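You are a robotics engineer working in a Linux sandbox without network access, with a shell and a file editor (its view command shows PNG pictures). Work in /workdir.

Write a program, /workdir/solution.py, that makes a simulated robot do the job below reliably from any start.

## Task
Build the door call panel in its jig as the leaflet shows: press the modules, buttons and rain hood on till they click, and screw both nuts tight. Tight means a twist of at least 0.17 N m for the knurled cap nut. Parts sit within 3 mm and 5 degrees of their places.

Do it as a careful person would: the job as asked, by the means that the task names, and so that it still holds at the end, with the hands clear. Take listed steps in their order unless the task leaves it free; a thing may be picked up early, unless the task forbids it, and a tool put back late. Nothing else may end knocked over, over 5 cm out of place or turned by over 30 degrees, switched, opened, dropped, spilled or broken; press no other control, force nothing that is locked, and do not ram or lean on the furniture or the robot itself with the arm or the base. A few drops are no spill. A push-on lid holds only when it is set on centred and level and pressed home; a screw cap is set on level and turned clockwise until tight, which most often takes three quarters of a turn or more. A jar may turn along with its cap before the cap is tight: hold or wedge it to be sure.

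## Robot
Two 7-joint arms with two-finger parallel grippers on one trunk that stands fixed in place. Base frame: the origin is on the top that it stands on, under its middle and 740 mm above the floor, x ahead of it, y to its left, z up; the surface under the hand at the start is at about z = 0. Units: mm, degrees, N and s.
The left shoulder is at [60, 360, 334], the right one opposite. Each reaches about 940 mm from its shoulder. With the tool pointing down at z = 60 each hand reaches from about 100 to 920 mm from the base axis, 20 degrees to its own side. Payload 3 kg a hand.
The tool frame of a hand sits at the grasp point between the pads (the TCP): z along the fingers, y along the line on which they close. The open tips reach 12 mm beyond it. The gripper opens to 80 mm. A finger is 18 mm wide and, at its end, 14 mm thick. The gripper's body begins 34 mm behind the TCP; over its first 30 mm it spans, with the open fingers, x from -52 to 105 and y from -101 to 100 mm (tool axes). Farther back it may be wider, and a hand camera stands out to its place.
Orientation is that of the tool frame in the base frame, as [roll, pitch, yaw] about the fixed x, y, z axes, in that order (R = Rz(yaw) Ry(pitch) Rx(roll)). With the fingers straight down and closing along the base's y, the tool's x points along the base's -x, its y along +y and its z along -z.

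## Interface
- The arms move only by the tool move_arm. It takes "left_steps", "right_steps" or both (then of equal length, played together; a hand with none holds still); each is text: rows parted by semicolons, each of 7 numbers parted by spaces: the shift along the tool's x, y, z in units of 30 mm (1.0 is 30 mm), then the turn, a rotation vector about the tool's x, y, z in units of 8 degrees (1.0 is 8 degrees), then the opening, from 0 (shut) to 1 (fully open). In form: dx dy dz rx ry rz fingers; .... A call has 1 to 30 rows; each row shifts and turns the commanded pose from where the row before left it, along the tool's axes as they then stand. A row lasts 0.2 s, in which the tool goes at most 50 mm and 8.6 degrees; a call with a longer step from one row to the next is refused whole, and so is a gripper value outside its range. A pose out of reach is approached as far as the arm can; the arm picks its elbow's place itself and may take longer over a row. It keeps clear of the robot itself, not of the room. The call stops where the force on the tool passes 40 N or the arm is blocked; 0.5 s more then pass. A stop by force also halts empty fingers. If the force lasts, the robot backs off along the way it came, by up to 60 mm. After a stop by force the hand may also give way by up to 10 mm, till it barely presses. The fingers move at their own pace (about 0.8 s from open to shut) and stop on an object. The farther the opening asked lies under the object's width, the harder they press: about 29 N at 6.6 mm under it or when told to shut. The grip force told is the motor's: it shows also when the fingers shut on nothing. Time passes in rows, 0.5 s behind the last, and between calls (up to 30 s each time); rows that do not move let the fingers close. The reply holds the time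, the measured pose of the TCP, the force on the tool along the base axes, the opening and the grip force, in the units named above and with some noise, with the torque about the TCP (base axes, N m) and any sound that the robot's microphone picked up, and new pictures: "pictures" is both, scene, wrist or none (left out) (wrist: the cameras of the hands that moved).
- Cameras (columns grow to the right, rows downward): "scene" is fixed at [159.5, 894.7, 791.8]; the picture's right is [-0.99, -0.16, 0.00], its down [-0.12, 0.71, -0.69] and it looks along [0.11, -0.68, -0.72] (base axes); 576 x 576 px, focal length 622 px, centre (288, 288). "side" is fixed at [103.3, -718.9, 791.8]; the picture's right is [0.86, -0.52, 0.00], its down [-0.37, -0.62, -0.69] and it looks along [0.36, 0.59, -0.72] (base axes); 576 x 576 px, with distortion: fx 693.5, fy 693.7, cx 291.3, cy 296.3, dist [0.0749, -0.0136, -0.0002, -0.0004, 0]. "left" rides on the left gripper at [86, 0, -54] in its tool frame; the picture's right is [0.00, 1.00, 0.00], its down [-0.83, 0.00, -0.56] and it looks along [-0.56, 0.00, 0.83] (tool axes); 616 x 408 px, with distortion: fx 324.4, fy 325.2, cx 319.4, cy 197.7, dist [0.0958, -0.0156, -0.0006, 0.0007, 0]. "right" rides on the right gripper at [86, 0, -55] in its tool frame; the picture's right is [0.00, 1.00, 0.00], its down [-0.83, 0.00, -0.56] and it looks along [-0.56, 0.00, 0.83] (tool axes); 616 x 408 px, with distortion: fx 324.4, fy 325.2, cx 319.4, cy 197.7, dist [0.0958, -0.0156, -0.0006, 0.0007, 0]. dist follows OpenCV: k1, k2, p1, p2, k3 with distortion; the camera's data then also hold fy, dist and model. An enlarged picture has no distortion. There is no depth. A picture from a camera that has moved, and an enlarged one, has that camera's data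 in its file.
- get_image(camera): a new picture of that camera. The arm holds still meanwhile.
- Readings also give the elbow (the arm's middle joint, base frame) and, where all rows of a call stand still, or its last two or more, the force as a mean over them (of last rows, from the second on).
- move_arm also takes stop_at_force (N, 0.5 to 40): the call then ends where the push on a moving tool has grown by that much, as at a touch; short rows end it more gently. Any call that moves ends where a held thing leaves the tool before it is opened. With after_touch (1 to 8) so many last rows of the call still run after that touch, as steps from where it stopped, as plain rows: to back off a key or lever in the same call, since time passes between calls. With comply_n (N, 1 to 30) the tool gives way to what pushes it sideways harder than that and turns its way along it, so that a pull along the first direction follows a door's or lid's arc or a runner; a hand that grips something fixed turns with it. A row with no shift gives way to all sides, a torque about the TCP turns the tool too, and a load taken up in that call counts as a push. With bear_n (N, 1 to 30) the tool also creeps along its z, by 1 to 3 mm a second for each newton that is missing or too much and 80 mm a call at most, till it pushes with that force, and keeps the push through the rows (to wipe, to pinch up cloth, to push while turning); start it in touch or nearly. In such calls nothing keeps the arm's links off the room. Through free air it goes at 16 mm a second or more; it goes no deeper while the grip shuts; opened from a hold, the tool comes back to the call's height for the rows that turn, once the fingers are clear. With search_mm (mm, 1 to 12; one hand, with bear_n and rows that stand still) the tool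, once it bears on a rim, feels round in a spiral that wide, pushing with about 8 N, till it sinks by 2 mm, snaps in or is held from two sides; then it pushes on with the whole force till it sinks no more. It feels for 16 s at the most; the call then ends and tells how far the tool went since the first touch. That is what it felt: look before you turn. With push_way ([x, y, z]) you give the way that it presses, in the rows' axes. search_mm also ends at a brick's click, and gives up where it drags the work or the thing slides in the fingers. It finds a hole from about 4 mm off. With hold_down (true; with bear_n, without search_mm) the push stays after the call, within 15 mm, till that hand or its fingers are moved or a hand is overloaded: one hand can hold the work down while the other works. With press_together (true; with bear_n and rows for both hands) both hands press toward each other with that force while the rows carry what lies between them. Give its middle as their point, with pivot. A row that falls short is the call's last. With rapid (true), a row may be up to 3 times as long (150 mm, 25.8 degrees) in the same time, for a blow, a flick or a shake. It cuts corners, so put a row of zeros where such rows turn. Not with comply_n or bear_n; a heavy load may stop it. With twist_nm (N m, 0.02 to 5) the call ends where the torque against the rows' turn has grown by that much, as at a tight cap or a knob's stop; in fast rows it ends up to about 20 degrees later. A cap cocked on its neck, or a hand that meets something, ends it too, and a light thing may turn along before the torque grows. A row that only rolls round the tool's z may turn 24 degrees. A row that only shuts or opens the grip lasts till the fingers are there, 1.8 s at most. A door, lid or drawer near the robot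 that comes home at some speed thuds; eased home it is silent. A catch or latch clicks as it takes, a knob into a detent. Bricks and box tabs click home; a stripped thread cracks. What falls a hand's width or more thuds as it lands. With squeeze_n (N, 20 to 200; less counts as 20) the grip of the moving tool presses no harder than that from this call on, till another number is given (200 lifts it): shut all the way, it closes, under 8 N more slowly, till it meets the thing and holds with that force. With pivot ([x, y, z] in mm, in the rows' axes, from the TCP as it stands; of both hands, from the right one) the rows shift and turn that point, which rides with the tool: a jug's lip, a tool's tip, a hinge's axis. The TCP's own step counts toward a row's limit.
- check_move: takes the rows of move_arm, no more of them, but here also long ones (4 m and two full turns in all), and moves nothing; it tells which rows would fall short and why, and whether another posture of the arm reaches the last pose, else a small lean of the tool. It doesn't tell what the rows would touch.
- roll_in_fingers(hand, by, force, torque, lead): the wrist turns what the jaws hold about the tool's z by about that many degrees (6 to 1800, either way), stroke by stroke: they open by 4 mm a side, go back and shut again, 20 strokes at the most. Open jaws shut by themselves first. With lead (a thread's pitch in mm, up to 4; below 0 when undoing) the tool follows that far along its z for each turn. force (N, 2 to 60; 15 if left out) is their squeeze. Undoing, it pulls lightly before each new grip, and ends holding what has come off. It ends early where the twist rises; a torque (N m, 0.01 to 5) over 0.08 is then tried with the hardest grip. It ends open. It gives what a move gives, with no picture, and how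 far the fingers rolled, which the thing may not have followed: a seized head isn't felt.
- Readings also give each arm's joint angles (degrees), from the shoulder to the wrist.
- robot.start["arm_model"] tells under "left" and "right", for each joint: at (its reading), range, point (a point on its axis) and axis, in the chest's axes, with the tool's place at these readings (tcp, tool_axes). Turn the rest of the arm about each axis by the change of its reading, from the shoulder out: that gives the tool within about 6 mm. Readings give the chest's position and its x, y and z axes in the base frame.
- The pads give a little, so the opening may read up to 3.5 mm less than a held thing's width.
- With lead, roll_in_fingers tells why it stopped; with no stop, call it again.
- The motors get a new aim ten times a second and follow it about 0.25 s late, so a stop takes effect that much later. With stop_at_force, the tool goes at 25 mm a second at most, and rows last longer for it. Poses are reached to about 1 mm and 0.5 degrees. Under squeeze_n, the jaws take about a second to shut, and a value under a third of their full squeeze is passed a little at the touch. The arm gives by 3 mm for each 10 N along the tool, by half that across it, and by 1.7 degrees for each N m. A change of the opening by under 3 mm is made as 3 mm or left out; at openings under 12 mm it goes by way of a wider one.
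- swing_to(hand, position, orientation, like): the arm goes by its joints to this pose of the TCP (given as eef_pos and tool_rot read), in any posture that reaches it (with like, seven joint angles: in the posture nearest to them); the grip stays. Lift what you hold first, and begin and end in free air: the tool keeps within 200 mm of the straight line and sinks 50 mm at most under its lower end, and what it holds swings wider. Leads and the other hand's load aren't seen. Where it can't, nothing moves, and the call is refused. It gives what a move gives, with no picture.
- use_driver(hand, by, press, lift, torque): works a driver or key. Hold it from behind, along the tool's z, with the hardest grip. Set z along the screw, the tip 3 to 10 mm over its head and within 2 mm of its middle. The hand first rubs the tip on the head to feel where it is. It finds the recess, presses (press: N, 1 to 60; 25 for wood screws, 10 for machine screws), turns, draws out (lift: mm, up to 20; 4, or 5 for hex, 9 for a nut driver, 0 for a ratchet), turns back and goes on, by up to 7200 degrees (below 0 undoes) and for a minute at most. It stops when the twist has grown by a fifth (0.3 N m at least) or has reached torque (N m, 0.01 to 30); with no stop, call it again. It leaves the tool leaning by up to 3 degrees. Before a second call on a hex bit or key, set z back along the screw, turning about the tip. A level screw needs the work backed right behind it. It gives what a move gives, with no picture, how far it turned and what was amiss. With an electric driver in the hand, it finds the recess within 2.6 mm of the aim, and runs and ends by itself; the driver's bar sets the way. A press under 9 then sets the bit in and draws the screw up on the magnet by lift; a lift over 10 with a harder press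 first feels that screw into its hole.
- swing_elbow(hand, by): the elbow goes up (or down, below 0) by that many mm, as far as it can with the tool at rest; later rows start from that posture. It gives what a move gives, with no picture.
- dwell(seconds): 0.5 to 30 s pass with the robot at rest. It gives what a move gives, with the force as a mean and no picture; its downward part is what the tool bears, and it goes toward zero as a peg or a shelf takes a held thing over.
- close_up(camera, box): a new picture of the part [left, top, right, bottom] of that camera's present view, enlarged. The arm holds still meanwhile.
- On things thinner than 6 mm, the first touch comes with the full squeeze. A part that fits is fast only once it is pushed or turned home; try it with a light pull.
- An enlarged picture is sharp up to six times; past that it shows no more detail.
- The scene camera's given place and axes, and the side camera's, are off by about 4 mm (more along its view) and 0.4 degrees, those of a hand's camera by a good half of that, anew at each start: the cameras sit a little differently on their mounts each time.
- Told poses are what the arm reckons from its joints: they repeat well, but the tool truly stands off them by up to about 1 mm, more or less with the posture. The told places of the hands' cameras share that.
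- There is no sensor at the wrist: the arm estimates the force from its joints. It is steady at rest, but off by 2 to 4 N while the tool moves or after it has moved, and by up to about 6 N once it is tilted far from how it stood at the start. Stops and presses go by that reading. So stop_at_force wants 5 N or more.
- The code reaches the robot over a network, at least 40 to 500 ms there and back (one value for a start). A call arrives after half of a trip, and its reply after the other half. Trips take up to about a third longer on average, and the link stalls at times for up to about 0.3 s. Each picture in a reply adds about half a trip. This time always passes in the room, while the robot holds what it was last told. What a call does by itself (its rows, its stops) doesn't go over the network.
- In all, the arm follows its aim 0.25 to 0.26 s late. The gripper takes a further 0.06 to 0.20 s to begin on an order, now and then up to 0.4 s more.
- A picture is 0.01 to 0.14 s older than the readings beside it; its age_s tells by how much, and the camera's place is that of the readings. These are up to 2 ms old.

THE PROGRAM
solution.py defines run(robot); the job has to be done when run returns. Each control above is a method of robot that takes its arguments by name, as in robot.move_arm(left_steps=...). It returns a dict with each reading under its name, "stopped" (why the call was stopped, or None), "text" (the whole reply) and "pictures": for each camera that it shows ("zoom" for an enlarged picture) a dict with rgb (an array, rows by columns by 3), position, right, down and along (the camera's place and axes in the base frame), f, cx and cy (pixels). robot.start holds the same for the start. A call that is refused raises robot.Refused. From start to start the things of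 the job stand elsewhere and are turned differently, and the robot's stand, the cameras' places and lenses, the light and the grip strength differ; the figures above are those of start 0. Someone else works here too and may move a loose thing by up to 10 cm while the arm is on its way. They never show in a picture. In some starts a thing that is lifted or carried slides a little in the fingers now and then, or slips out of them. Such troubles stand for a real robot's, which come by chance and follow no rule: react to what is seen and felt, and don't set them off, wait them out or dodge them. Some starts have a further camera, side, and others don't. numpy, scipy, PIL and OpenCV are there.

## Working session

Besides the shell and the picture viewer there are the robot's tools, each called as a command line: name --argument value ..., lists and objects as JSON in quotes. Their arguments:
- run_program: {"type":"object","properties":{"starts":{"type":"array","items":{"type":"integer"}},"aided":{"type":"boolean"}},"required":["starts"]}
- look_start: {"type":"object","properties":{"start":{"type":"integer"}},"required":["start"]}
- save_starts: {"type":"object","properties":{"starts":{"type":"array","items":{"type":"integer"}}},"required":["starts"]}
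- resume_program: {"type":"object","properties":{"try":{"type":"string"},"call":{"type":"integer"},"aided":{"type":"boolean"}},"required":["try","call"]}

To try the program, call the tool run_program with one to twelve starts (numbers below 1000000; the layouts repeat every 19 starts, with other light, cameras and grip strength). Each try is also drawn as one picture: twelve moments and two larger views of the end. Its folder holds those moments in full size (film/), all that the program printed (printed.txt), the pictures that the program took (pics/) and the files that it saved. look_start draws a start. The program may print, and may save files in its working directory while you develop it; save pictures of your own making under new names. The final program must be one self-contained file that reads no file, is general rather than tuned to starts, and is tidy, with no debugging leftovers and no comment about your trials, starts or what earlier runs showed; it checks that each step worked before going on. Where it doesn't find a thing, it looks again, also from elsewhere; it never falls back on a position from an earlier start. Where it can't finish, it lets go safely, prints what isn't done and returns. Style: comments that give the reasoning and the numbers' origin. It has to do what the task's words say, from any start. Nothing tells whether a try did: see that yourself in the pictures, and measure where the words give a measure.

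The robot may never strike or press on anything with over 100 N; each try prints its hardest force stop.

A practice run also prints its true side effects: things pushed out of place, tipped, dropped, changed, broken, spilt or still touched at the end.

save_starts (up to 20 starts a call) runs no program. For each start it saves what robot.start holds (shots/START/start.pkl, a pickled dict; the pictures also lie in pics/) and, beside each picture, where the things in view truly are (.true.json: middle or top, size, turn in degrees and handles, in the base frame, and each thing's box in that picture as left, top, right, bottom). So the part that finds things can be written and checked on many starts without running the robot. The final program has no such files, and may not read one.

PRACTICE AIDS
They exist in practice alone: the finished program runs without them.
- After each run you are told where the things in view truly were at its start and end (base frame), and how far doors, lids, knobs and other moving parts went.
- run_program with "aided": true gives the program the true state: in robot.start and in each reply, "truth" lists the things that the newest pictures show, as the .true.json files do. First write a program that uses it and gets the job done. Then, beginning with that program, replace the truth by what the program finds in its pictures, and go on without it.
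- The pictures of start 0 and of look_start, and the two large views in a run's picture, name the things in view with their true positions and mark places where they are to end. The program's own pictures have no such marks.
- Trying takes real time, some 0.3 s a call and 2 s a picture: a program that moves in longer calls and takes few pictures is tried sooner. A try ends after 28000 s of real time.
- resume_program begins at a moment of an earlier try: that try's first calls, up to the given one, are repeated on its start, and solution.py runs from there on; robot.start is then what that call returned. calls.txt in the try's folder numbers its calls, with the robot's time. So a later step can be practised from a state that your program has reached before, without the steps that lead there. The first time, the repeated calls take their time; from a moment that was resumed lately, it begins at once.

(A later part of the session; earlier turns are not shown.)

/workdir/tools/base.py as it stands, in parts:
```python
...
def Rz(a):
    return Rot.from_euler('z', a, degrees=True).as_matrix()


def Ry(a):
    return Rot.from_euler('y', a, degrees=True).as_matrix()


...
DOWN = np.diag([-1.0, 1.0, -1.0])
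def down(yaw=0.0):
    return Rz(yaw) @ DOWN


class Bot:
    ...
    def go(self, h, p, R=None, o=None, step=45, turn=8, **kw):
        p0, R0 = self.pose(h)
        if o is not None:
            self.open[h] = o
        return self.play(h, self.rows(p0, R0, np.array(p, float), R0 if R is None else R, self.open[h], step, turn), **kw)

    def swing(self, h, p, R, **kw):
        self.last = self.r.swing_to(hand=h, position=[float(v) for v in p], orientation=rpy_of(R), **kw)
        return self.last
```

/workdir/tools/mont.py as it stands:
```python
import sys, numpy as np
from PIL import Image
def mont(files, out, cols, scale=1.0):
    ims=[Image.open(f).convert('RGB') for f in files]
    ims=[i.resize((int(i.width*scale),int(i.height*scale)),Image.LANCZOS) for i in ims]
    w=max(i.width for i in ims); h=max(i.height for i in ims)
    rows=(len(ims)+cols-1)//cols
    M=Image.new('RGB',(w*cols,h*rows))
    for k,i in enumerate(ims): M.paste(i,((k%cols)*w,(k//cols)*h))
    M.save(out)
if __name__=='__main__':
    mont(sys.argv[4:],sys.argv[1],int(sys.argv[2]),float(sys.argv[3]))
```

run_program --starts '[4]' --aided true

```text
start 4: the program ran to its end; ended at 6 s after 12 calls; force stops 0; side effects: none; picture: runs/003_start4/film.png
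truly, at the start (base frame, mm): panel backplate middle [356.0, 270.0, 21.0], turned -88.0 degrees; long bus board middle [169.0, 540.0, 9.0], turned -116.0 degrees; panel fascia middle [435.0, 274.0, 10.0], turned -88.0 degrees; camera module middle [513.0, -26.0, 13.0], turned 7.0 degrees; speaker module middle [205.0, -93.0, 13.0], turned -92.0 degrees; red flat button middle [155.0, 136.0, 9.0], turned -134.0 degrees; yellow flat button middle [440.0, -92.0, 9.0], turned 39.0 degrees; green flat button middle [517.0, 101.0, 9.0], turned 161.0 degrees; blue flat button middle [142.0, 36.0, 9.0], turned 104.0 degrees; reader module middle [407.0, 65.0, 13.0], turned -173.0 degrees; knurled cap nut middle [38.0, -77.0, 7.0], turned 85.0 degrees; knurled cap nut middle [373.0, 8.0, 7.0], turned 46.0 degrees; rain hood middle [415.0, -176.0, 17.0], turned 96.0 degrees; leaflet middle [643.0, 365.0, 133.0], turned -97.0 degrees; sealed screw tub middle [696.0, -250.0, 32.0], turned -86.0 degrees; wire reel middle [686.0, -360.0, 24.0], turned -83.0 degrees
truly, at the end (base frame, mm): panel backplate middle [356.0, 270.0, 21.0], turned -88.0 degrees; long bus board middle [169.0, 540.0, 9.0], turned -116.0 degrees; panel fascia middle [435.0, 274.0, 10.0], turned -88.0 degrees; camera module middle [513.0, -26.0, 13.0], turned 7.0 degrees; speaker module middle [205.0, -93.0, 13.0], turned -92.0 degrees; red flat button middle [155.0, 136.0, 9.0], turned -134.0 degrees; yellow flat button middle [440.0, -92.0, 9.0], turned 39.0 degrees; green flat button middle [517.0, 101.0, 9.0], turned 161.0 degrees; blue flat button middle [142.0, 36.0, 9.0], turned 104.0 degrees; reader module middle [407.0, 65.0, 13.0], turned -173.0 degrees; knurled cap nut middle [38.0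, -77.0, 7.0], turned 85.0 degrees; knurled cap nut middle [373.0, 8.0, 7.0], turned 46.0 degrees; rain hood middle [415.0, -176.0, 17.0], turned 96.0 degrees; sealed screw tub middle [696.0, -250.0, 32.0], turned -86.0 degrees; leaflet middle [643.0, 365.0, 133.0], turned -97.0 degrees; wire reel middle [686.0, -360.0, 24.0], turned -83.0 degrees
: array([ 0.8019, -0.0987, -0.5893]), 'f': 675.1, 'cx': 630.7, 'cy': 397.5, 'age_s': 0.128, 'rgb': (411, 616, 3)}
2.08 times; it has an f, cx and cy of its own {'position': array([341.5, 396.6, 352.7]), 'right': array([0.1254, 0.9921, 0.0046]), 'down': array([ 0.5843, -0.0775,  0.8078]), 'along': array([ 0.8018, -0.0986, -0.5894]), 'f': 675.1, 'cx': 29.7, 'cy': 397.5, 'age_s': 0.115, 'rgb': (411, 616, 3)}
2.09 times; it has an f, cx and cy of its own {'position': array([341.6, 396.6, 352.7]), 'right': array([0.1254, 0.9921, 0.0045]), 'down': array([ 0.5843, -0.0775,  0.8078]), 'along': array([ 0.8018, -0.0986, -0.5894]), 'f': 676.8, 'cx': 631.5, 'cy': -12.7, 'age_s': 0.116, 'rgb': (411, 616, 3)}
2.09 times; it has an f, cx and cy of its own {'position': array([341.6, 396.6, 352.7]), 'right': array([0.1254, 0.9921, 0.0045]), 'down': array([ 0.5843, -0.0775,  0.8078]), 'along': array([ 0.8018, -0.0986, -0.5894]), 'f': 676.8, 'cx': 29.0, 'cy': -12.7, 'age_s': 0.126, 'rgb': (411, 616, 3)}
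4.43 times; it has an f, cx and cy of its own {'position': array([209.8, 988.1, 677.6]), 'right': array([-0.968 , -0.2509,  0.    ]), 'down': array([-0.1641,  0.6331, -0.7565]), 'along': array([ 0.1898, -0.7323, -0.654 ]), 'f': 2449.0, 'cx': 1276.1, 'cy': 611.4, 'age_s': 0.115, 'rgb': (576, 576, 3)}
3.84 times; it has an f, cx and cy of its own {'position': array([209.8, 988.1, 677.6]), 'right': array([-0.968 , -0.2509,  0.    ]), 'down': array([-0.1641,  0.6331, -0.7565]), 'along': array([ 0.1898, -0.7323, -0.654 ]), 'f': 2122.5, 'cx': 721.9, 'cy': 529.9, 'age_s': 0.126, 'rgb': (576, 576, 3)}
4.43 times; it has an f, cx and cy of its own {'position': array([209.8, 988.1, 677.6]), 'right': array([-0.968 , -0.2509,  0.    ]), 'down': array([-0.1641,  0.6331, -0.7565]), 'along': array([ 0.1898, -0.7323, -0.654 ]), 'f': 2449.0, 'cx': 1276.1, 'cy': 79.8, 'age_s': 0.117, 'rgb': (576, 576, 3)}
4.43 times; it has an f, cx and cy of its own {'position': array([209.8, 988.1, 677.6]), 'right': array([-0.968 , -0.2509,  0.    ]), 'down': array([-0.1641,  0.6331, -0.7565]), 'along': array([ 0.1898, -0.7323, -0.654 ]), 'f': 2449.0, 'cx': 833.0, 'cy': 79.8, 'age_s': 0.127, 'rgb': (576, 576, 3)}
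3.39 times; it has an f, cx and cy of its own {'position': array([209.8, 988.1, 677.6]), 'right': array([-0.968 , -0.2509,  0.    ]), 'down': array([-0.1641,  0.6331, -0.7565]), 'along': array([ 0.1898, -0.7323, -0.654 ]), 'f': 1872.8, 'cx': 196.5, 'cy': 162.6, 'age_s': 0.128, 'rgb': (576, 576, 3)}
```

```bash
cd /workdir; ls -R runs/003_start4; head -c 3500 runs/003_start4/printed.txt; cat runs/003_start4/calls.txt
```

```text
runs/003_start4:
calls.txt
film
film.png
pics
printed.txt
solution.py

runs/003_start4/film:
00_0s.png
01_0s.png
02_0s.png
03_5s.png
04_5s.png
05_5s.png
06_5s.png
07_5s.png
08_5s.png
09_6s.png
10_6s.png
11_6s.png

runs/003_start4/pics:
000_left.json
000_left.png
000_right.json
000_right.png
000_scene.json
000_scene.png
000_side.json
000_side.png
003_left.json
003_left.png
004_zoom.json
004_zoom.png
005_zoom.json
005_zoom.png
006_zoom.json
006_zoom.png
007_zoom.json
007_zoom.png
008_zoom.json
008_zoom.png
009_zoom.json
009_zoom.png
010_zoom.json
010_zoom.png
012_zoom.json
012_zoom.png
013_zoom.json
013_zoom.png
time: 1.4
left_eef_pos: [450.2, 330.3, 330.2]
left_tool_rot: [-179.9, 0.2, -179.9]
left_contact_force: [-0.3, -1.7, -1.8]
left_moment: [0.16, -0.11, 0.09]
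left_opening: 80.1
left_grip_force: 0.0
left_joint angles: [3.4, -27.5, 0.9, 146.8, 0.5, 60.5, 4.0]
left_elbow: [-12.9, 362.8, 652.0]
right_eef_pos: [558.2, -112.9, 283.9]
right_tool_rot: [-180.0, 0.0, -179.9]
right_contact_force: [-0.2, -0.3, 0.0]
right_moment: [0.0, 0.06, -0.1]
right_opening: 80.1
right_grip_force: 0.0
right_joint angles: [21.3, 4.3, 5.1, 120.6, -0.5, 55.0, 26.7]
right_elbow: [155.9, -315.0, 643.0]
left joints allow a turn about the tool's z of: [260.0, -160.0]
chest position: [0.1, -0.1, 333.9]
chest axes: [[1.0, 0.0001, 0.0], [-0.0001, 1.0, 0.0], [0.0, 0.0, 1.0]]
time: 3.0
left_eef_pos: [439.9, 384.9, 330.5]
left_tool_rot: [179.7, 19.7, 172.8]
left_contact_force: [1.2, -1.5, -1.1]
left_moment: [0.02, -0.09, 0.18]
left_opening: 80.1
left_grip_force: 0.1
left_joint angles: [2.0, -40.4, -7.2, 162.0, -1.7, 38.8, -10.4]
left_elbow: [-81.9, 375.0, 628.0]
right_eef_pos: [558.2, -112.8, 283.9]
right_tool_rot: [-180.0, 0.1, -179.9]
right_contact_force: [0.0, 0.1, 0.0]
right_moment: [-0.03, 0.03, -0.08]
right_opening: 80.1
right_grip_force: 0.1
right_joint angles: [21.3, 4.3, 5.1, 120.6, -0.5, 55.0, 26.7]
right_elbow: [155.9, -315.0, 643.0]
left joints allow a turn about the tool's z of: [240.0, -180.0]
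chest position: [0.1, -0.1, 333.9]
chest axes: [[1.0, 0.0001, 0.0], [-0.0001, 1.0, 0.0], [0.0, 0.0, 1.0]]
taken
2.08 times; it has an f, cx and cy of its own {'position': array([341.5, 396.6, 352.7]), 'right': array([0.1255, 0.9921, 0.0046]), 'down': array([ 0.5842, -0.0776,  0.8079]), 'along': array([ 0.8019, -0.0987, -0.5893]), 'f': 675.1, 'cx': 630.7, 'cy': 397.5, 'age_s': 0.128, 'rgb': (411, 616, 3)}
2.08 times; it has an f, cx and cy of its own {'position': array([341.5, 396.6, 352.7]), 'right': array([0.1254, 0.9921, 0.0046]), 'down': array([ 0.5843, -0.0775,  0.8078]), 'along': array([ 0.8018, -0.0986, -0.5894]), 'f': 675.1, 'cx': 29.7, 'cy': 397.5, 'age_s': 0.115, 'rgb': (411, 616, 3)}
2.09 times; it has an f, cx and cy of its own {'position': array([341.6, 396.6, 352.7]), 'right': array([0.1254, 0.9921, 0.0045]), 'down': array([ 0.5843, -0.0775,  0.8078]), 'along': array([ 0.8018, -0.0986, -0.5894]), 'f': 676.8, 'cx': 631.5, 'cy': -12.7, 'age_s': 0.116, 'rgb': (411, 616, 3)}
2.09 times; it has an f, cx and cy of its own {'position': array([341.6, 396.6, 352.7]), 'right': array([0.1254, 0.9921, 0.0045]), 'down': array([ 0.5843, -0.0775,  0.8078]), 'along': array([ 0.8018, -0.0986, -0.5894]), 'f': 676.8, 'cx': 29.0, 'cy': -12.7, 'age_s': 0.126, 'rgb': (411, 616, 3)}
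4.43 times; it has an f, cx and cy of its own {'position': array([209.8, 988.1, 677.6]), 'right': array([-0.968 , -0.2509,  0.    ]), 'down': array([-0.1641,  0.6331, -0.7565]), 'along': array([ 0.1898, -0.7323, -0.654 ]), 'f': 2449.0, 'cx': 1276.1, 'cy': 611.4, 'age_s': 0.115, 'rgb': (576, 576, 3)}
3.84 times; it has an f, cx and cy of its own {'position': array([209.8, 988.1, 677.6]), 'right': array([-0.968 , -0.2509,  0.    ]), 'down': array([-0.1641,  0.6331, -0.7565]), 'along': array([ 0.1898, -0.7323, -0.654 ]), 'f': 2122.5, 'cx': 721.9, 'cy': 529.9, 'age_s': 0.126, 'rgb': (576, 576, 3)}
4.43 times; it has an f, cx and cy of its own {'position': array([209.8, 988.1, 677.6]), 'right': array([-0.968 , -0.2509,  0.    ]), 'down': array([-0.1641,  0.6331, -0.7565]), 'along': array([ 0.1898, -0.7323, -0.61 1.4 s move_arm
2 3.0 s move_arm
3 3.2 s get_image
4 3.5 s close_up
5 3.8 s close_up
6 4.1 s close_up
7 4.4 s close_up
8 4.7 s close_up
9 5.0 s close_up
10 5.3 s close_up
11 5.6 s close_up
12 5.9 s close_up
```

```bash
cd /workdir; P=runs/003_start4/pics; python3 tools/mont.py view/a.png 2 1.3 $P/004_zoom.png $P/005_zoom.png $P/006_zoom.png $P/007_zoom.png; python3 -c "
from PIL import Image
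Image.open('view/a.png').rotate(180).save('view/a.png')"; python3 tools/mont.py view/b.png 3 1 $P/008_zoom.png $P/009_zoom.png $P/010_zoom.png $P/012_zoom.png $P/013_zoom.png $P/003_left.png
```

```text
(no output)
```

View /workdir/view/a.png

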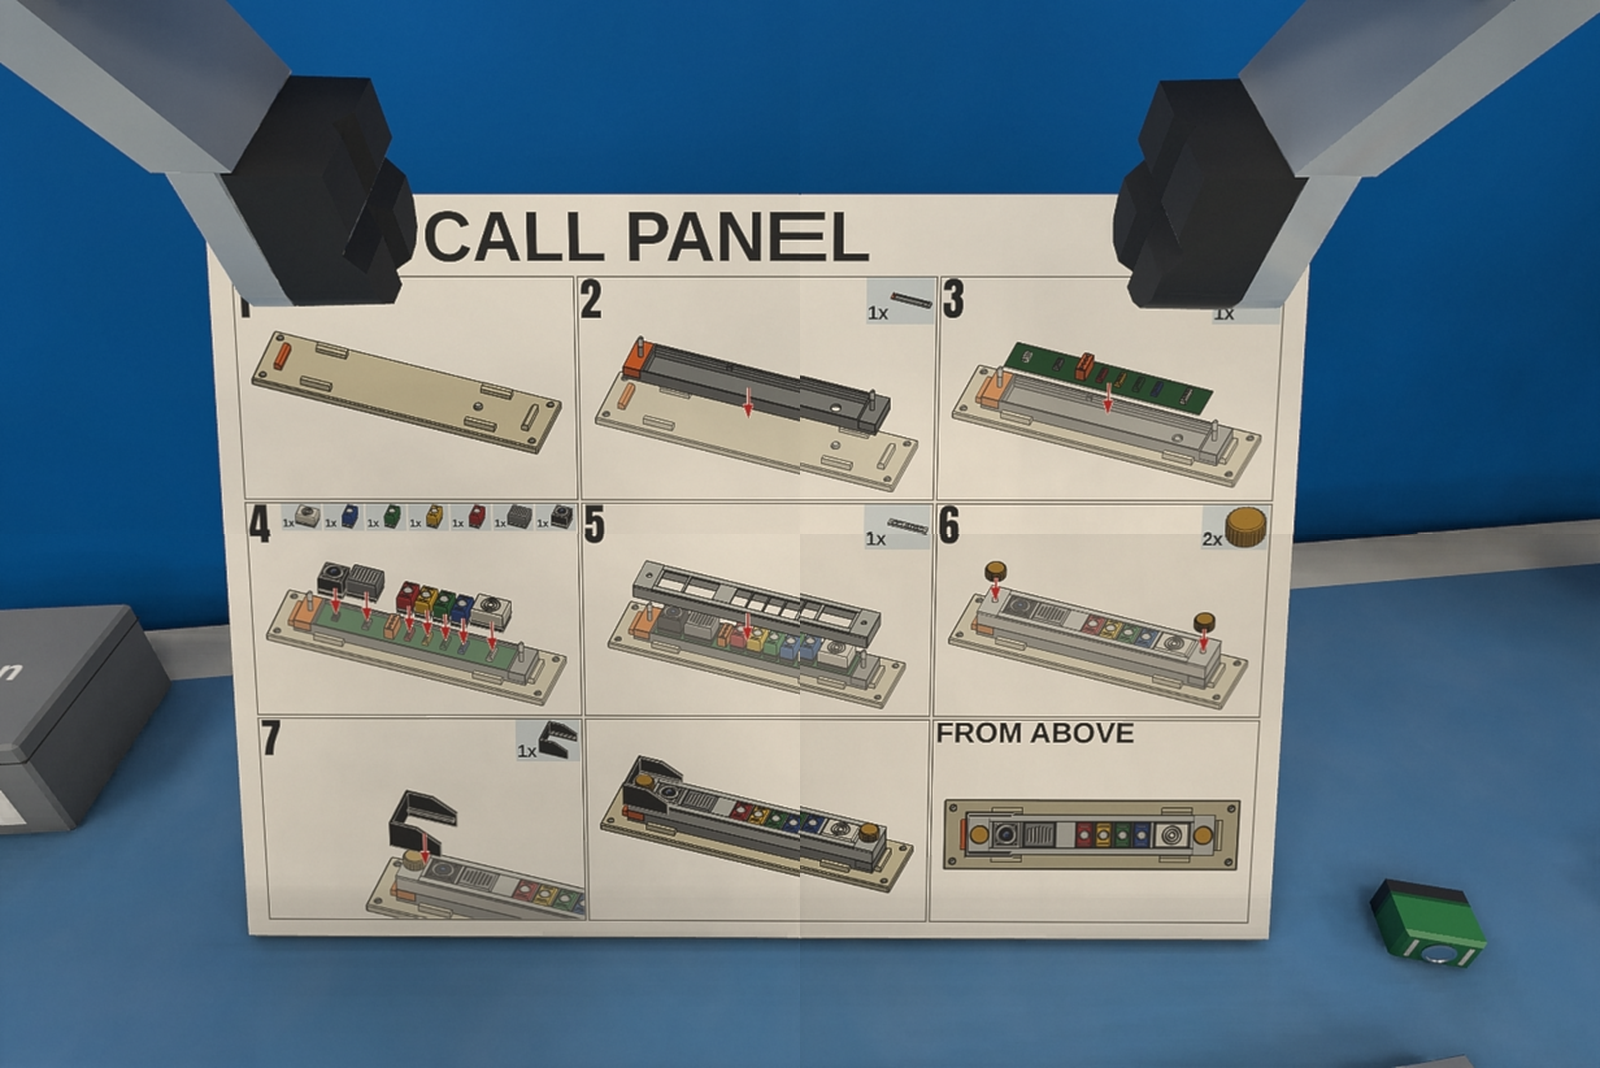

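View /workdir/view/b.png

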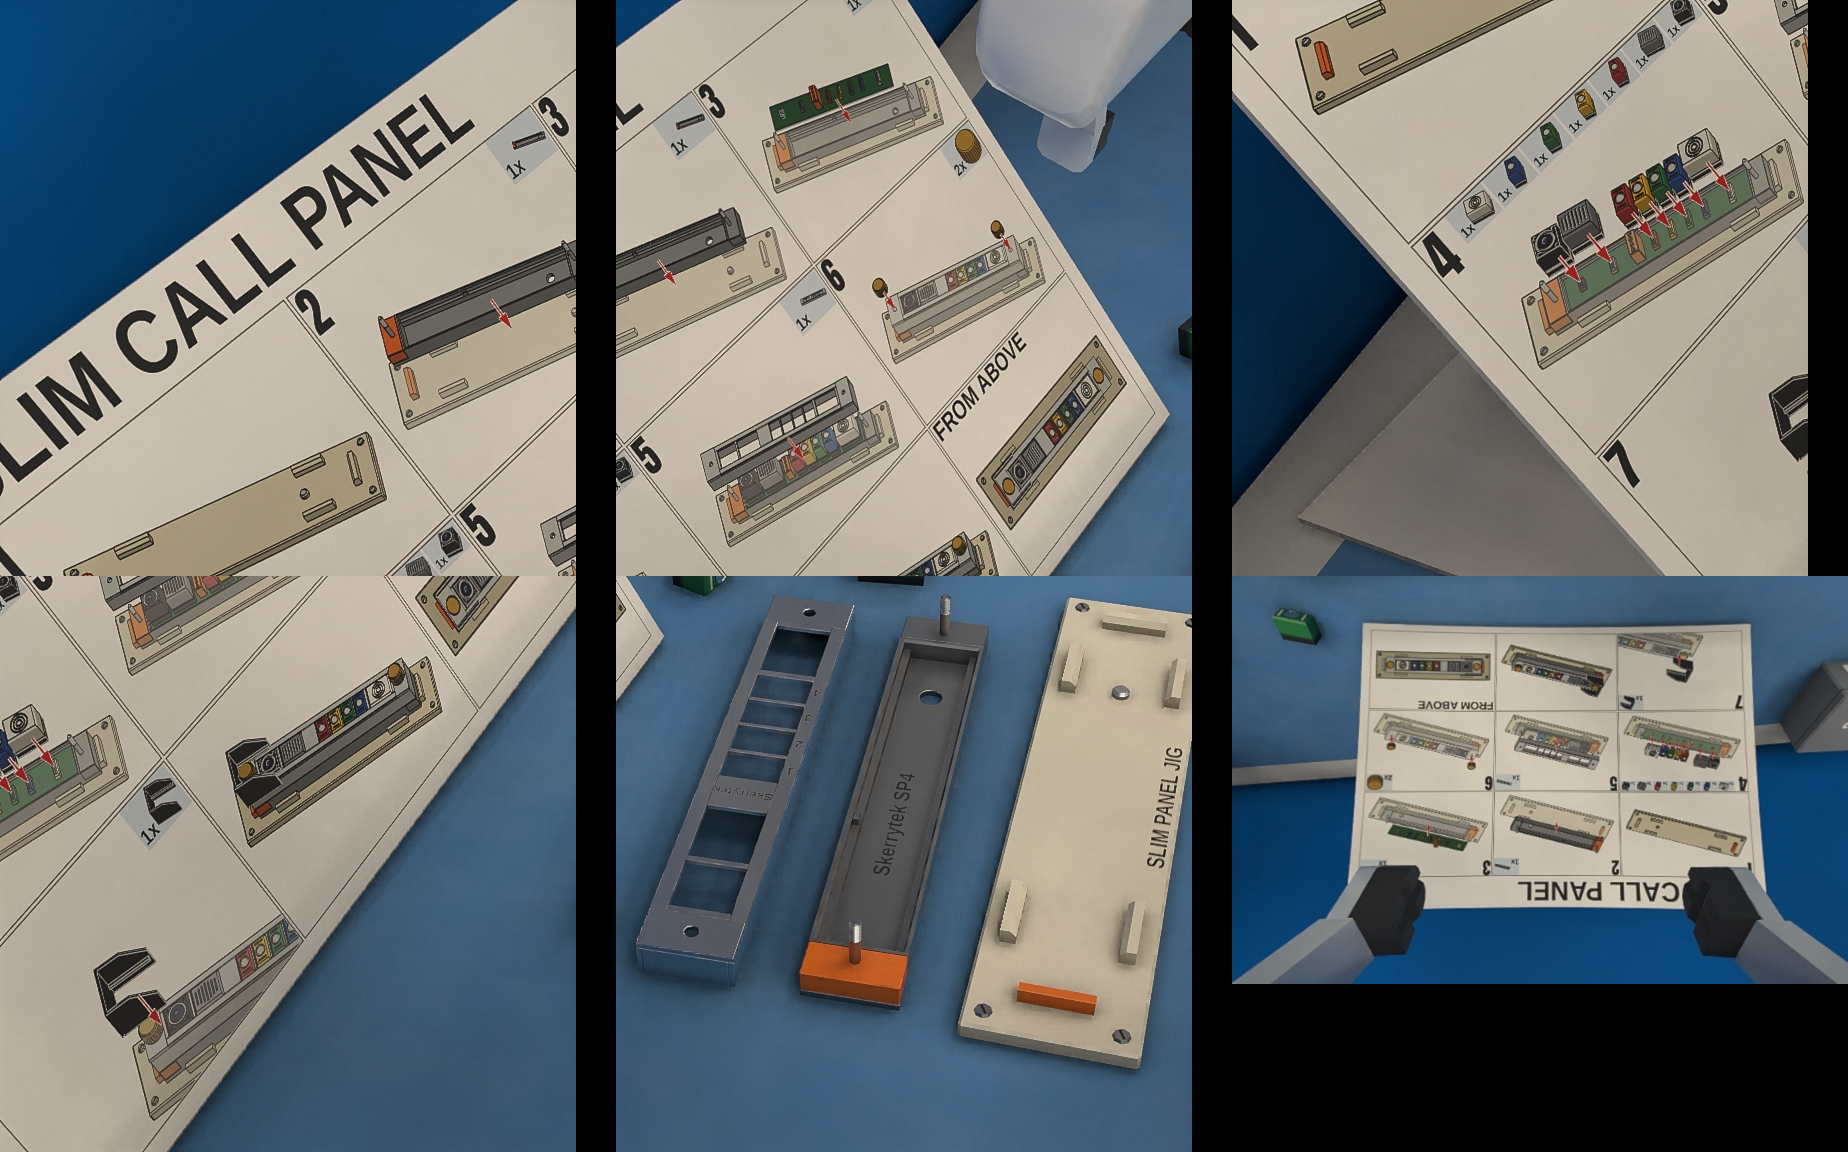

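```bash
cd /workdir; cat >> tools/base.py <<'E'


CAM_P = np.array([86.0, 0.0, -54.5])


def project(cam, P):
    d = np.atleast_2d(P) - cam['position']
    z = d @ cam['along']
    x, y = d @ cam['right'] / z, d @ cam['down'] / z
    if 'dist' in cam:
        k1, k2, p1, p2, k3 = cam['dist']
        r2 = x * x + y * y
        g = 1 + k1 * r2 + k2 * r2 ** 2 + k3 * r2 ** 3
        x, y = x * g + 2 * p1 * x * y + p2 * (r2 + 2 * x * x), y * g + p1 * (r2 + 2 * y * y) + 2 * p2 * x * y
    return np.stack([cam['f'] * x + cam['cx'], cam.get('fy', cam['f']) * y + cam['cy']], -1)


def view_pose(target, dist, az, el):
    """tool pose whose camera looks at target along azimuth az, el degrees from the vertical"""
    R = Rz(az) @ Ry(34.1 - el) @ DOWN
    along = R @ np.array([-0.5605, 0, 0.8281])
    return np.array(target, float) - along * dist - R @ CAM_P, R


def zoom_c(robot, h, k, c=(319, 198)):
    w, v = 616 / k / 2, 408 / k / 2
    return robot.close_up(camera=h, box=[int(c[0] - w), int(c[1] - v), int(c[0] + w), int(c[1] + v)])
E
cat > tools/e2.py <<'E'

def run(robot):
    b = Bot(robot)
    # leaflet details
    b.go('left', [450, 330, 330], down(0))
    R = Rz(-7) @ Ry(-20) @ DOWN
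    b.go('left', [440, 385, 330], R)
    def z(c, k):
        zoom_c(robot, 'left', k, c)
    for c in [(200, 90), (330, 90), (470, 160), (330, 165), (470,85), (190, 245)]:
        z(c, 5)
    # gripper of the right hand from the left camera
    b.go('left', [400, 330, 330], down(0))
    b.go('right', [400, -100, 250], down(0))
    p, R = view_pose([400, -100, 300], 400, -90, 75)
    b.swing('left', p, R)
    print(b.last['text'])
    z((319,198), 1.8)
    b.go('right', [400, -100, 250], down(90))
    z((319,198), 1.8)
    b.go('right', [400, -100, 250], down(0), o=0.3)
    cam = robot.get_image(camera='left')['pictures']['left']
    c = project(cam, np.array([400,-100,265.]))[0]
    z(c, 6)
    b.go('right', [400, -100, 250], down(90))
    z(c, 6)
    print(b.last['text'])
E
cat tools/base.py tools/e2.py > solution.py
```

```text
(no output)
```

run_program --starts '[4]' --aided true

```text
start 4: the program ran to its end; ended at 21 s after 19 calls; force stops 0; side effects: none; picture: runs/004_start4/film.png
truly, at the start (base frame, mm): panel backplate middle [356.0, 270.0, 21.0], turned -88.0 degrees; long bus board middle [169.0, 540.0, 9.0], turned -116.0 degrees; panel fascia middle [435.0, 274.0, 10.0], turned -88.0 degrees; camera module middle [513.0, -26.0, 13.0], turned 7.0 degrees; speaker module middle [205.0, -93.0, 13.0], turned -92.0 degrees; red flat button middle [155.0, 136.0, 9.0], turned -134.0 degrees; yellow flat button middle [440.0, -92.0, 9.0], turned 39.0 degrees; green flat button middle [517.0, 101.0, 9.0], turned 161.0 degrees; blue flat button middle [142.0, 36.0, 9.0], turned 104.0 degrees; reader module middle [407.0, 65.0, 13.0], turned -173.0 degrees; knurled cap nut middle [38.0, -77.0, 7.0], turned 85.0 degrees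; knurled cap nut middle [373.0, 8.0, 7.0], turned 46.0 degrees; rain hood middle [415.0, -176.0, 17.0], turned 96.0 degrees; leaflet middle [643.0, 365.0, 133.0], turned -97.0 degrees; sealed screw tub middle [696.0, -250.0, 32.0], turned -86.0 degrees; wire reel middle [686.0, -360.0, 24.0], turned -83.0 degrees
truly, at the end (base frame, mm): panel backplate middle [356.0, 270.0, 21.0], turned -88.0 degrees; long bus board middle [169.0, 540.0, 9.0], turned -116.0 degrees; panel fascia middle [435.0, 274.0, 10.0], turned -88.0 degrees; camera module middle [513.0, -26.0, 13.0], turned 7.0 degrees; speaker module middle [205.0, -93.0, 13.0], turned -92.0 degrees; red flat button middle [155.0, 136.0, 9.0], turned -134.0 degrees; yellow flat button middle [440.0, -92.0, 9.0], turned 39.0 degrees; green flat button middle [517.0, 101.0, 9.0], turned 161.0 degrees; blue flat button middle [142.0, 36.0, 9.0], turned 104.0 degrees; reader module middle [407.0, 65.0, 13.0], turned -173.0 degrees; knurled cap nut middle [38.0, -77.0, 7.0], turned 85.0 degrees; knurled cap nut middle [373.0, 8.0, 7.0], turned 46.0 degrees; rain hood middle [415.0, -176.0, 17.0], turned 96.0 degrees; sealed screw tub middle [696.0, -250.0, 32.0], turned -86.0 degrees; wire reel middle [686.0, -360.0, 24.0], turned -83.0 degrees; leaflet middle [643.0, 365.0, 133.0], turned -97.0 degrees
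time: 10.2
left_eef_pos: [399.9, 185.7, 418.5]
left_tool_rot: [-179.9, 40.9, 90.0]
left_contact_force: [-1.6, -2.1, -0.1]
left_moment: [0.25, -0.05, 0.25]
left_opening: 80.1
left_grip_force: 0.1
left_joint angles: [60.9, -53.9, -41.2, 151.4, 4.3, 53.4, -64.6]
left_elbow: [1.0, 577.9, 569.9]
right_eef_pos: [399.9, -99.7, 249.9]
right_tool_rot: [-180.0, 0.1, -180.0]
right_contact_force: [-0.5, 0.3, -0.3]
right_moment: [-0.15, 0.06, 0.03]
right_opening: 80.1
right_grip_force: 0.1
right_joint angles: [26.5, -14.2, 11.0, 147.3, 3.7, 46.6, 34.6]
right_elbow: [54.1, -345.1, 659.9]
chest position: [0.1, -0.1, 333.9]
chest axes: [[1.0, -0.0001, 0.0], [0.0001, 1.0, 0.0], [0.0, 0.0, 1.0]]
time: 20.7
left_eef_pos: [399.9, 185.9, 418.4]
left_tool_rot: [-179.8, 40.9, 90.1]
left_contact_force: [-1.7, -2.0, 0.0]
left_moment: [0.23, -0.06, 0.26]
left_opening: 80.1
left_grip_force: 0.1
left_joint angles: [60.9, -53.9, -41.2, 151.5, 4.3, 53.3, -64.5]
left_elbow: [1.0, 577.1, 569.8]
right_eef_pos: [400.4, -100.9, 249.7]
right_tool_rot: [179.9, 0.1, -89.7]
right_contact_force: [-1.0, 1.4, 0.2]
right_moment: [-0.22, -0.07, -0.02]
right_opening: 24.0
right_grip_force: 0.0
right_joint angles: [35.0, -13.9, 2.2, 147.3, 0.9, 46.7, -53.7]
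right_elbow: [62.2, -355.2, 661.0]
right joints allow a turn about the tool's z of: [180.0, -160.0]
chest position: [0.1, -0.1, 333.9]
chest axes: [[1.0, 0.0, 0.0], [0.0, 1.0, 0.0], [0.0, 0.0, 1.0]]
```

```bash
cd /workdir; P=runs/004_start4/pics; Z=($(ls $P/*zoom.png)); python3 tools/mont.py view/a.png 3 1 ${Z[@]:0:6}; python3 -c "
from PIL import Image
Image.open('view/a.png').rotate(180).save('view/a.png')"; python3 tools/mont.py view/b.png 2 1.3 ${Z[@]:6:4}; python3 -c "
from PIL import Image
Image.open('view/b.png').rotate(180).save('view/b.png')"; python3 -c "import torch" ; pip list 2>/dev/null | head -40
```

```text
Traceback (most recent call last):
  File "<string>", line 1, in <module>
    import torch
ModuleNotFoundError: No module named 'torch'
```

View /workdir/view/a.png

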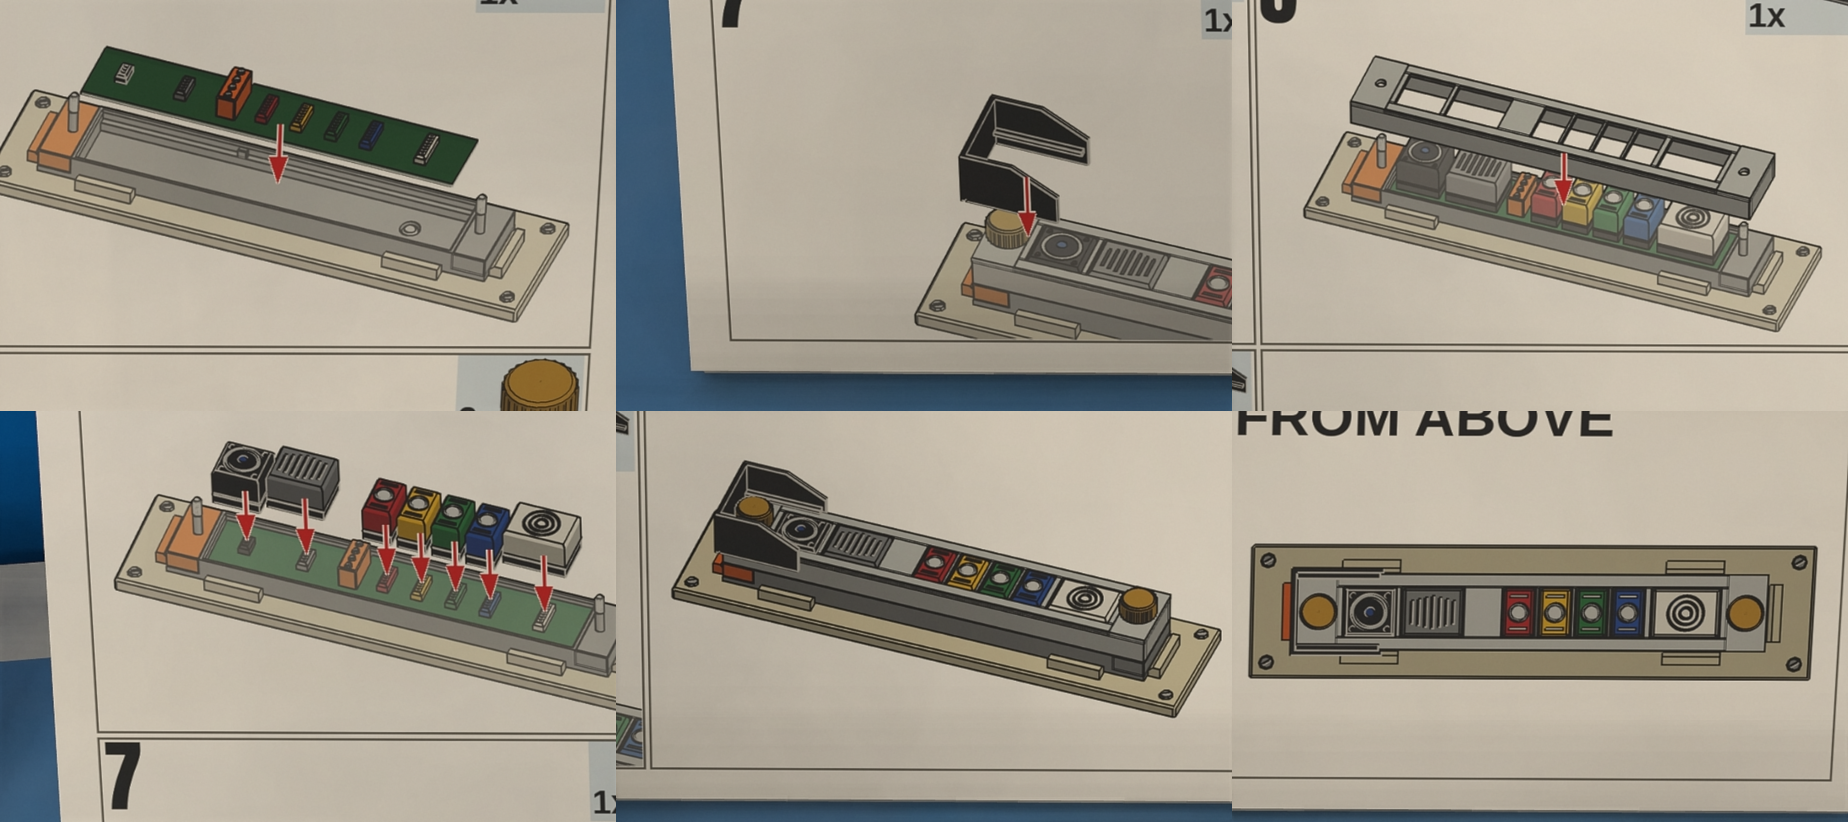

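View /workdir/view/b.png

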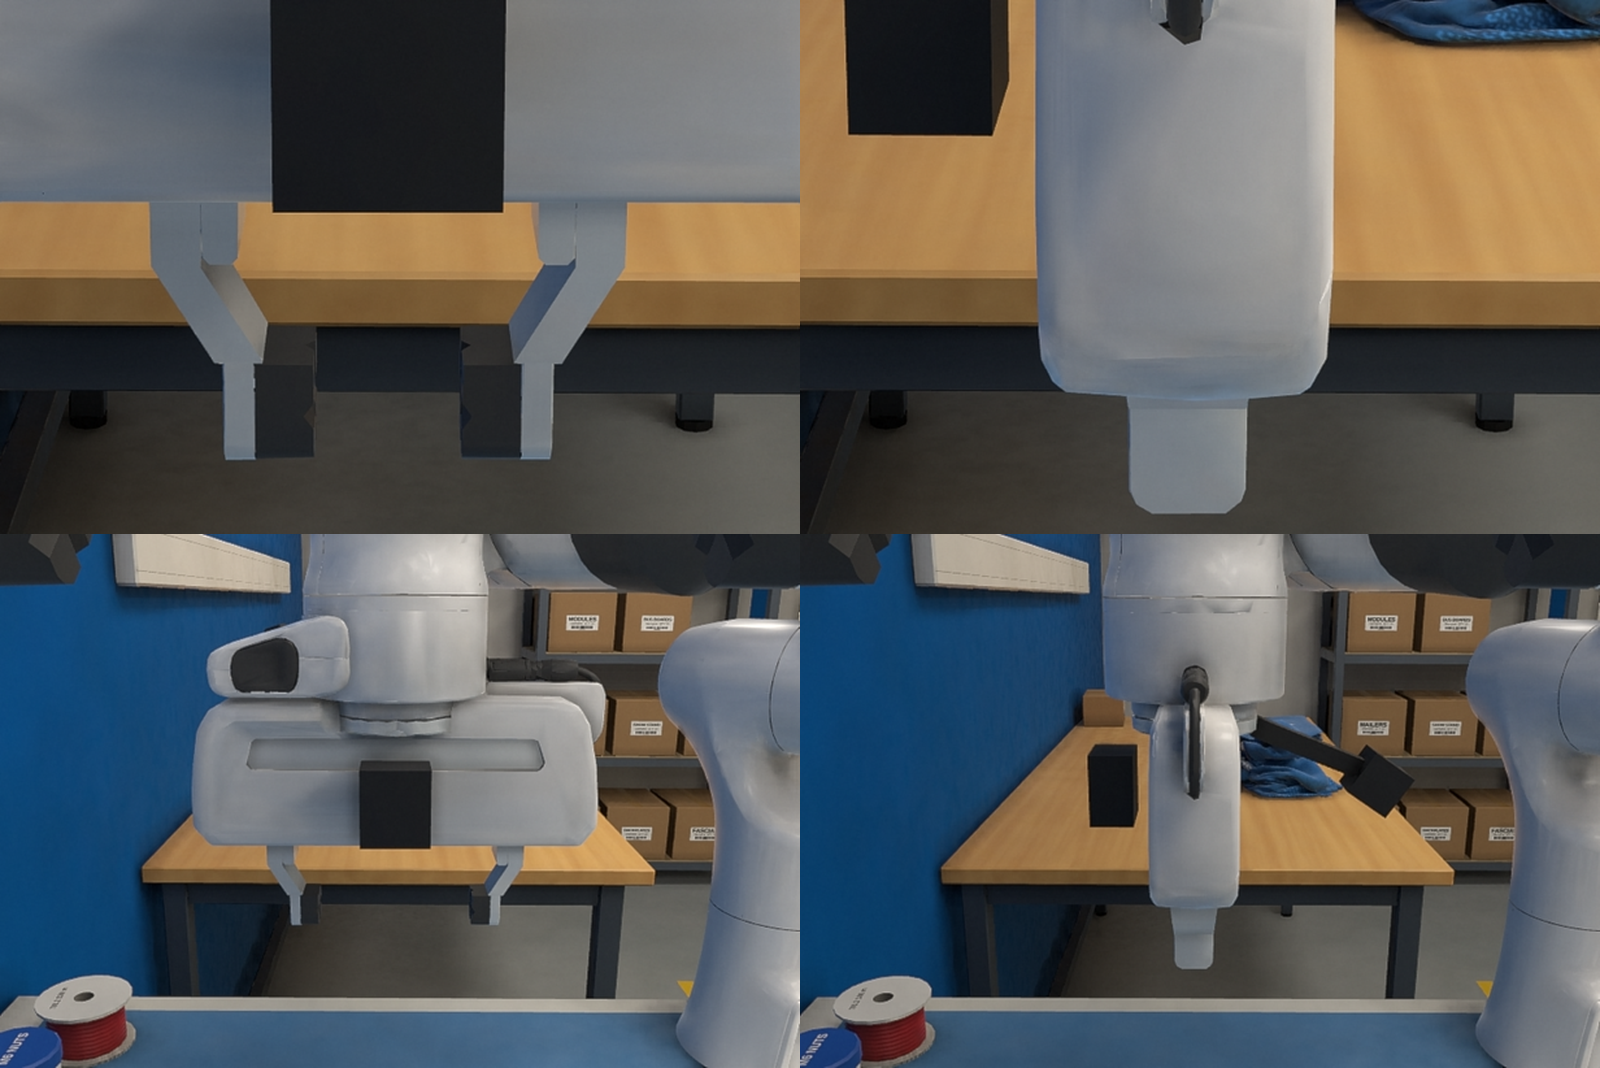

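```bash
cd /workdir; cat > tools/ld.py <<'E'
import json, numpy as np, glob
from PIL import Image
def load(png):
    c=json.load(open(png[:-4]+'.json'))
    c={k:(np.array(v) if isinstance(v,list) else v) for k,v in c.items()}
    c['rgb']=np.array(Image.open(png).convert('RGB'))
    return c
def ray(c,u,v):
    return c['along']+c['right']*(u-c['cx'])/c['f']+c['down']*(v-c['cy'])/c.get('fy',c['f'])
def hit(c,u,v,axis,val):
    d=ray(c,u,v); return c['position']+d*(val-c['position'][axis])/d[axis]
E
python3 - <<'E'
import sys; sys.path.insert(0,'tools')
from ld import *
Z=sorted(glob.glob('runs/004_start4/pics/*zoom.png'))
def pt(k,X,Y,yv):
    c=load(Z[6+k]); 
    X0=1600-X; Y0=1068-Y
    u=(X0-(k%2)*800)/1.3; v=(Y0-(k//2)*534)/1.3
    p=hit(c,u,v,1,yv); return np.round([400-p[0],250-p[2]],1)
print('box', pt(0,1088,826,-84),pt(0,1132,826,-84),pt(0,1088,752,-84))
print('cam', pt(0,1386,815,-87),pt(0,1414,778,-87),pt(0,1350,788,-87))
print('body',pt(0,1150,900,0),pt(0,1238,900,0))
print('tip',pt(2,1130,500,-74),pt(2,1145,513,-74),pt(2,1235,513,-74),pt(2,1247,500,-74))
print('box',pt(2,848,133,-84),pt(2,992,133,-84))
print('finger',pt(3,255,458,-91),pt(3,314,458,-91),pt(3,224,458,-91),pt(3,314,365,-91),pt(3,462,458,-91),pt(3,151,262,-91),pt(3,237,262,-91),pt(3,151,203,-91))
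print('box w',pt(3,272,210,-48),pt(3,503,210,-48))
print('wrist',pt(1,207,660,-100),pt(1,310,700,-100),pt(1,487,700,-100))
E
cat > tools/e3.py <<'E'

def run(robot):
    b = Bot(robot)
    T = {}
    for t in robot.start['truth']:
        T[t['name']] = t
    print(robot.start['truth'])
    def shot(h, tgt, dist, az, el, k):
        p, R = view_pose(tgt, dist, az, el)
        try:
            b.swing(h, p, R)
        except robot.Refused as e:
            print('refused', tgt, az, el, e); return
        zoom_c(robot, h, k)
    b.go('left', [400, 280, 300], down(0))
    # long parts, overhead
    for y in (170, 270, 370):
        shot('left', [395, y, 20], 260, 0, 10, 1.7)
    for y in (170, 270, 370):
        shot('left', [265, y, 8], 260, 0, 10, 1.7)
    for s in (-70, 0, 70):
        shot('left', [169 + s * math.cos(math.radians(64)), 540 + s * math.sin(math.radians(64)), 2], 220, 64 + 90 - 180, 10, 2.2)
    b.go('left', [300, 500, 300], down(0))
    b.go('right', [400, -100, 300], down(0))
    for n in ('camera module', 'yellow flat button', 'reader module', 'rain hood', 'speaker module'):
        c = T[n]['centre']
        for az in (0, 90, -90):
            shot('right', c, 190, az, 45 if az else 10, 4 if n != 'rain hood' else 3)
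    for az in (0, 90, -90):
        shot('right', [373, 8, 7], 190, az, 45 if az else 10, 5)
E
cat tools/base.py tools/e3.py > solution.py
```

```text
box [-53.5 -41.9] [-31.5 -41.9] [-52.2 -79.5]
cam [ 95.8 -47. ] [108.4 -66.1] [ 76.9 -60.9]
body [-17.8 -36.7] [ 17.1 -36.7]
tip [-9.8 14.2] [-7.4 16.4] [ 6.5 16.3] [ 8.4 14.1]
box [-52.9 -42. ] [-30.9 -42. ]
finger [-22.3  14.9] [-12.7  14.8] [-27.3  14.9] [-12.6  -1.2] [11.1 14.8] [-38.3 -18.6] [-24.7 -18.6] [-38.1 -28.4]
box w [-16.9 -41.6] [ 15.3 -41.7]
wrist [ -93. -122.] [ -42.7 -102.5] [  45.7 -102.7]
```

run_program --starts '[4]' --aided true

```text
start 4: the program ran to its end; ended at 107 s after 56 calls; force stops 0; side effects: none; picture: runs/005_start4/film.png
truly, at the start (base frame, mm): panel backplate middle [356.0, 270.0, 21.0], turned -88.0 degrees; long bus board middle [169.0, 540.0, 9.0], turned -116.0 degrees; panel fascia middle [435.0, 274.0, 10.0], turned -88.0 degrees; camera module middle [513.0, -26.0, 13.0], turned 7.0 degrees; speaker module middle [205.0, -93.0, 13.0], turned -92.0 degrees; red flat button middle [155.0, 136.0, 9.0], turned -134.0 degrees; yellow flat button middle [440.0, -92.0, 9.0], turned 39.0 degrees; green flat button middle [517.0, 101.0, 9.0], turned 161.0 degrees; blue flat button middle [142.0, 36.0, 9.0], turned 104.0 degrees; reader module middle [407.0, 65.0, 13.0], turned -173.0 degrees; knurled cap nut middle [38.0, -77.0, 7.0], turned 85.0 degrees; knurled cap nut middle [373.0, 8.0, 7.0], turned 46.0 degrees; rain hood middle [415.0, -176.0, 17.0], turned 96.0 degrees; leaflet middle [643.0, 365.0, 133.0], turned -97.0 degrees; sealed screw tub middle [696.0, -250.0, 32.0], turned -86.0 degrees; wire reel middle [686.0, -360.0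, 24.0], turned -83.0 degrees
truly, at the end (base frame, mm): panel backplate middle [356.0, 270.0, 21.0], turned -88.0 degrees; long bus board middle [169.0, 540.0, 9.0], turned -116.0 degrees; panel fascia middle [435.0, 274.0, 10.0], turned -88.0 degrees; camera module middle [513.0, -26.0, 13.0], turned 7.0 degrees; speaker module middle [205.0, -93.0, 13.0], turned -92.0 degrees; red flat button middle [155.0, 136.0, 9.0], turned -134.0 degrees; yellow flat button middle [440.0, -92.0, 9.0], turned 39.0 degrees; green flat button middle [517.0, 101.0, 9.0], turned 161.0 degrees; blue flat button middle [142.0, 36.0, 9.0], turned 104.0 degrees; reader module middle [407.0, 65.0, 13.0], turned -173.0 degrees; knurled cap nut middle [38.0, -77.0, 7.0], turned 85.0 degrees; knurled cap nut middle [432.0, -17.0, 7.0], turned 39.0 degrees; rain hood middle [415.0, -176.0, 17.0], turned 96.0 degrees; leaflet middle [643.0, 365.0, 133.0], turned -97.0 degrees; sealed screw tub middle [696.0, -250.0, 32.0], turned -86.0 degrees
[{'name': 'panel backplate', 'centre': [356.0, 270.0, 21.0], 'size': [284.0, 48.0, 43.0], 'yaw': -88.0, 'tilt': 0, 'foot_top_z': [0.0, 43.0]}, {'name': 'long bus board', 'centre': [169.0, 540.0, 9.0], 'size': [235.0, 41.0, 18.0], 'yaw': -116.0, 'tilt': 0, 'foot_top_z': [0.0, 18.0]}, {'name': 'panel fascia', 'centre': [435.0, 274.0, 10.0], 'size': [284.0, 48.0, 20.0], 'yaw': -88.0, 'tilt': 0, 'foot_top_z': [0.0, 20.0]}, {'name': 'camera module', 'centre': [513.0, -26.0, 13.0], 'size': [30.0, 30.0, 26.0], 'yaw': 7.0, 'tilt': 0, 'foot_top_z': [0.0, 26.0]}, {'name': 'speaker module', 'centre': [205.0, -93.0, 13.0], 'size': [36.0, 30.0, 26.0], 'yaw': -92.0, 'tilt': 0, 'foot_top_z': [0.0, 26.0]}, {'name': 'red flat button', 'centre': [155.0, 136.0, 9.0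], 'size': [18.0, 30.0, 26.0], 'yaw': -134.0, 'tilt': 90, 'foot_top_z': [0.0, 18.0]}, {'name': 'yellow flat button', 'centre': [440.0, -92.0, 9.0], 'size': [18.0, 30.0, 26.0], 'yaw': 39.0, 'tilt': 90, 'foot_top_z': [0.0, 18.0]}, {'name': 'green flat button', 'centre': [517.0, 101.0, 9.0], 'size': [18.0, 30.0, 26.0], 'yaw': 161.0, 'tilt': 90, 'foot_top_z': [0.0, 18.0]}, {'name': 'blue flat button', 'centre': [142.0, 36.0, 9.0], 'size': [18.0, 30.0, 26.0], 'yaw': 104.0, 'tilt': 90, 'foot_top_z': [0.0, 18.0]}, {'name': 'reader module', 'centre': [407.0, 65.0, 13.0], 'size': [40.0, 30.0, 26.0], 'yaw': -173.0, 'tilt': 0, 'foot_top_z': [0.0, 26.0]}, {'name': 'knurled cap nut', 'centre': [38.0, -77.0, 7.0], 'size': [24.0, 23.0, 13.0], 'yaw': 85.0, 'tilt': 0, 'foot_top_z': [0.0, 13.0]}, {'name': 'knurled cap nut', 'centre': [373.0, 8.0, 7.0], 'size': [24.0, 23.0, 13.0], 'yaw': 46.0, 'tilt': 0, 'foot_top_z': [0.0, 13.0]}, {'name': 'rain hood', 'centre': [415.0, -176.0, 17.0], 'size': [55.0, 55.0, 33.0], 'yaw': 96.0, 'tilt': 0, 'foot_top_z': [0.0, 33.0]}, {'name': 'leaflet', 'centre': [643.0, 365.0, 133.0], 'size': [420.0, 193.0, 265.0], 'yaw': -97.0, 'tilt': 0, 'foot_top_z': [0.0, 265.0]}, {'name': 'sealed screw tub', 'centre': [696.0, -250.0, 32.0], 'size': [68.0, 68.0, 64.0], 'yaw': -86.0, 'tilt': 0, 'foot_top_z': [0.0, 64.0]}, {'name': 'wire reel', 'centre': [686.0, -360.0, 24.0], 'size': [84.0, 84.0, 48.0], 'yaw': -83.0, 'tilt': 0, 'foot_top_z': [0.0, 48.0]}]
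refused [138.3140197247646, 477.0844167590583, 2] -26 10 it found no way there; nothing moved
```

```bash
cd /workdir; P=runs/005_start4/pics; Z=($(ls $P/*zoom.png)); echo ${#Z[@]}; python3 tools/mont.py view/a.png 3 1 ${Z[@]:0:8}; python3 tools/mont.py view/b.png 3 1 ${Z[@]:8:9};  python3 tools/mont.py view/c.png 3 1 ${Z[@]:17:9}
```

```text
26
```

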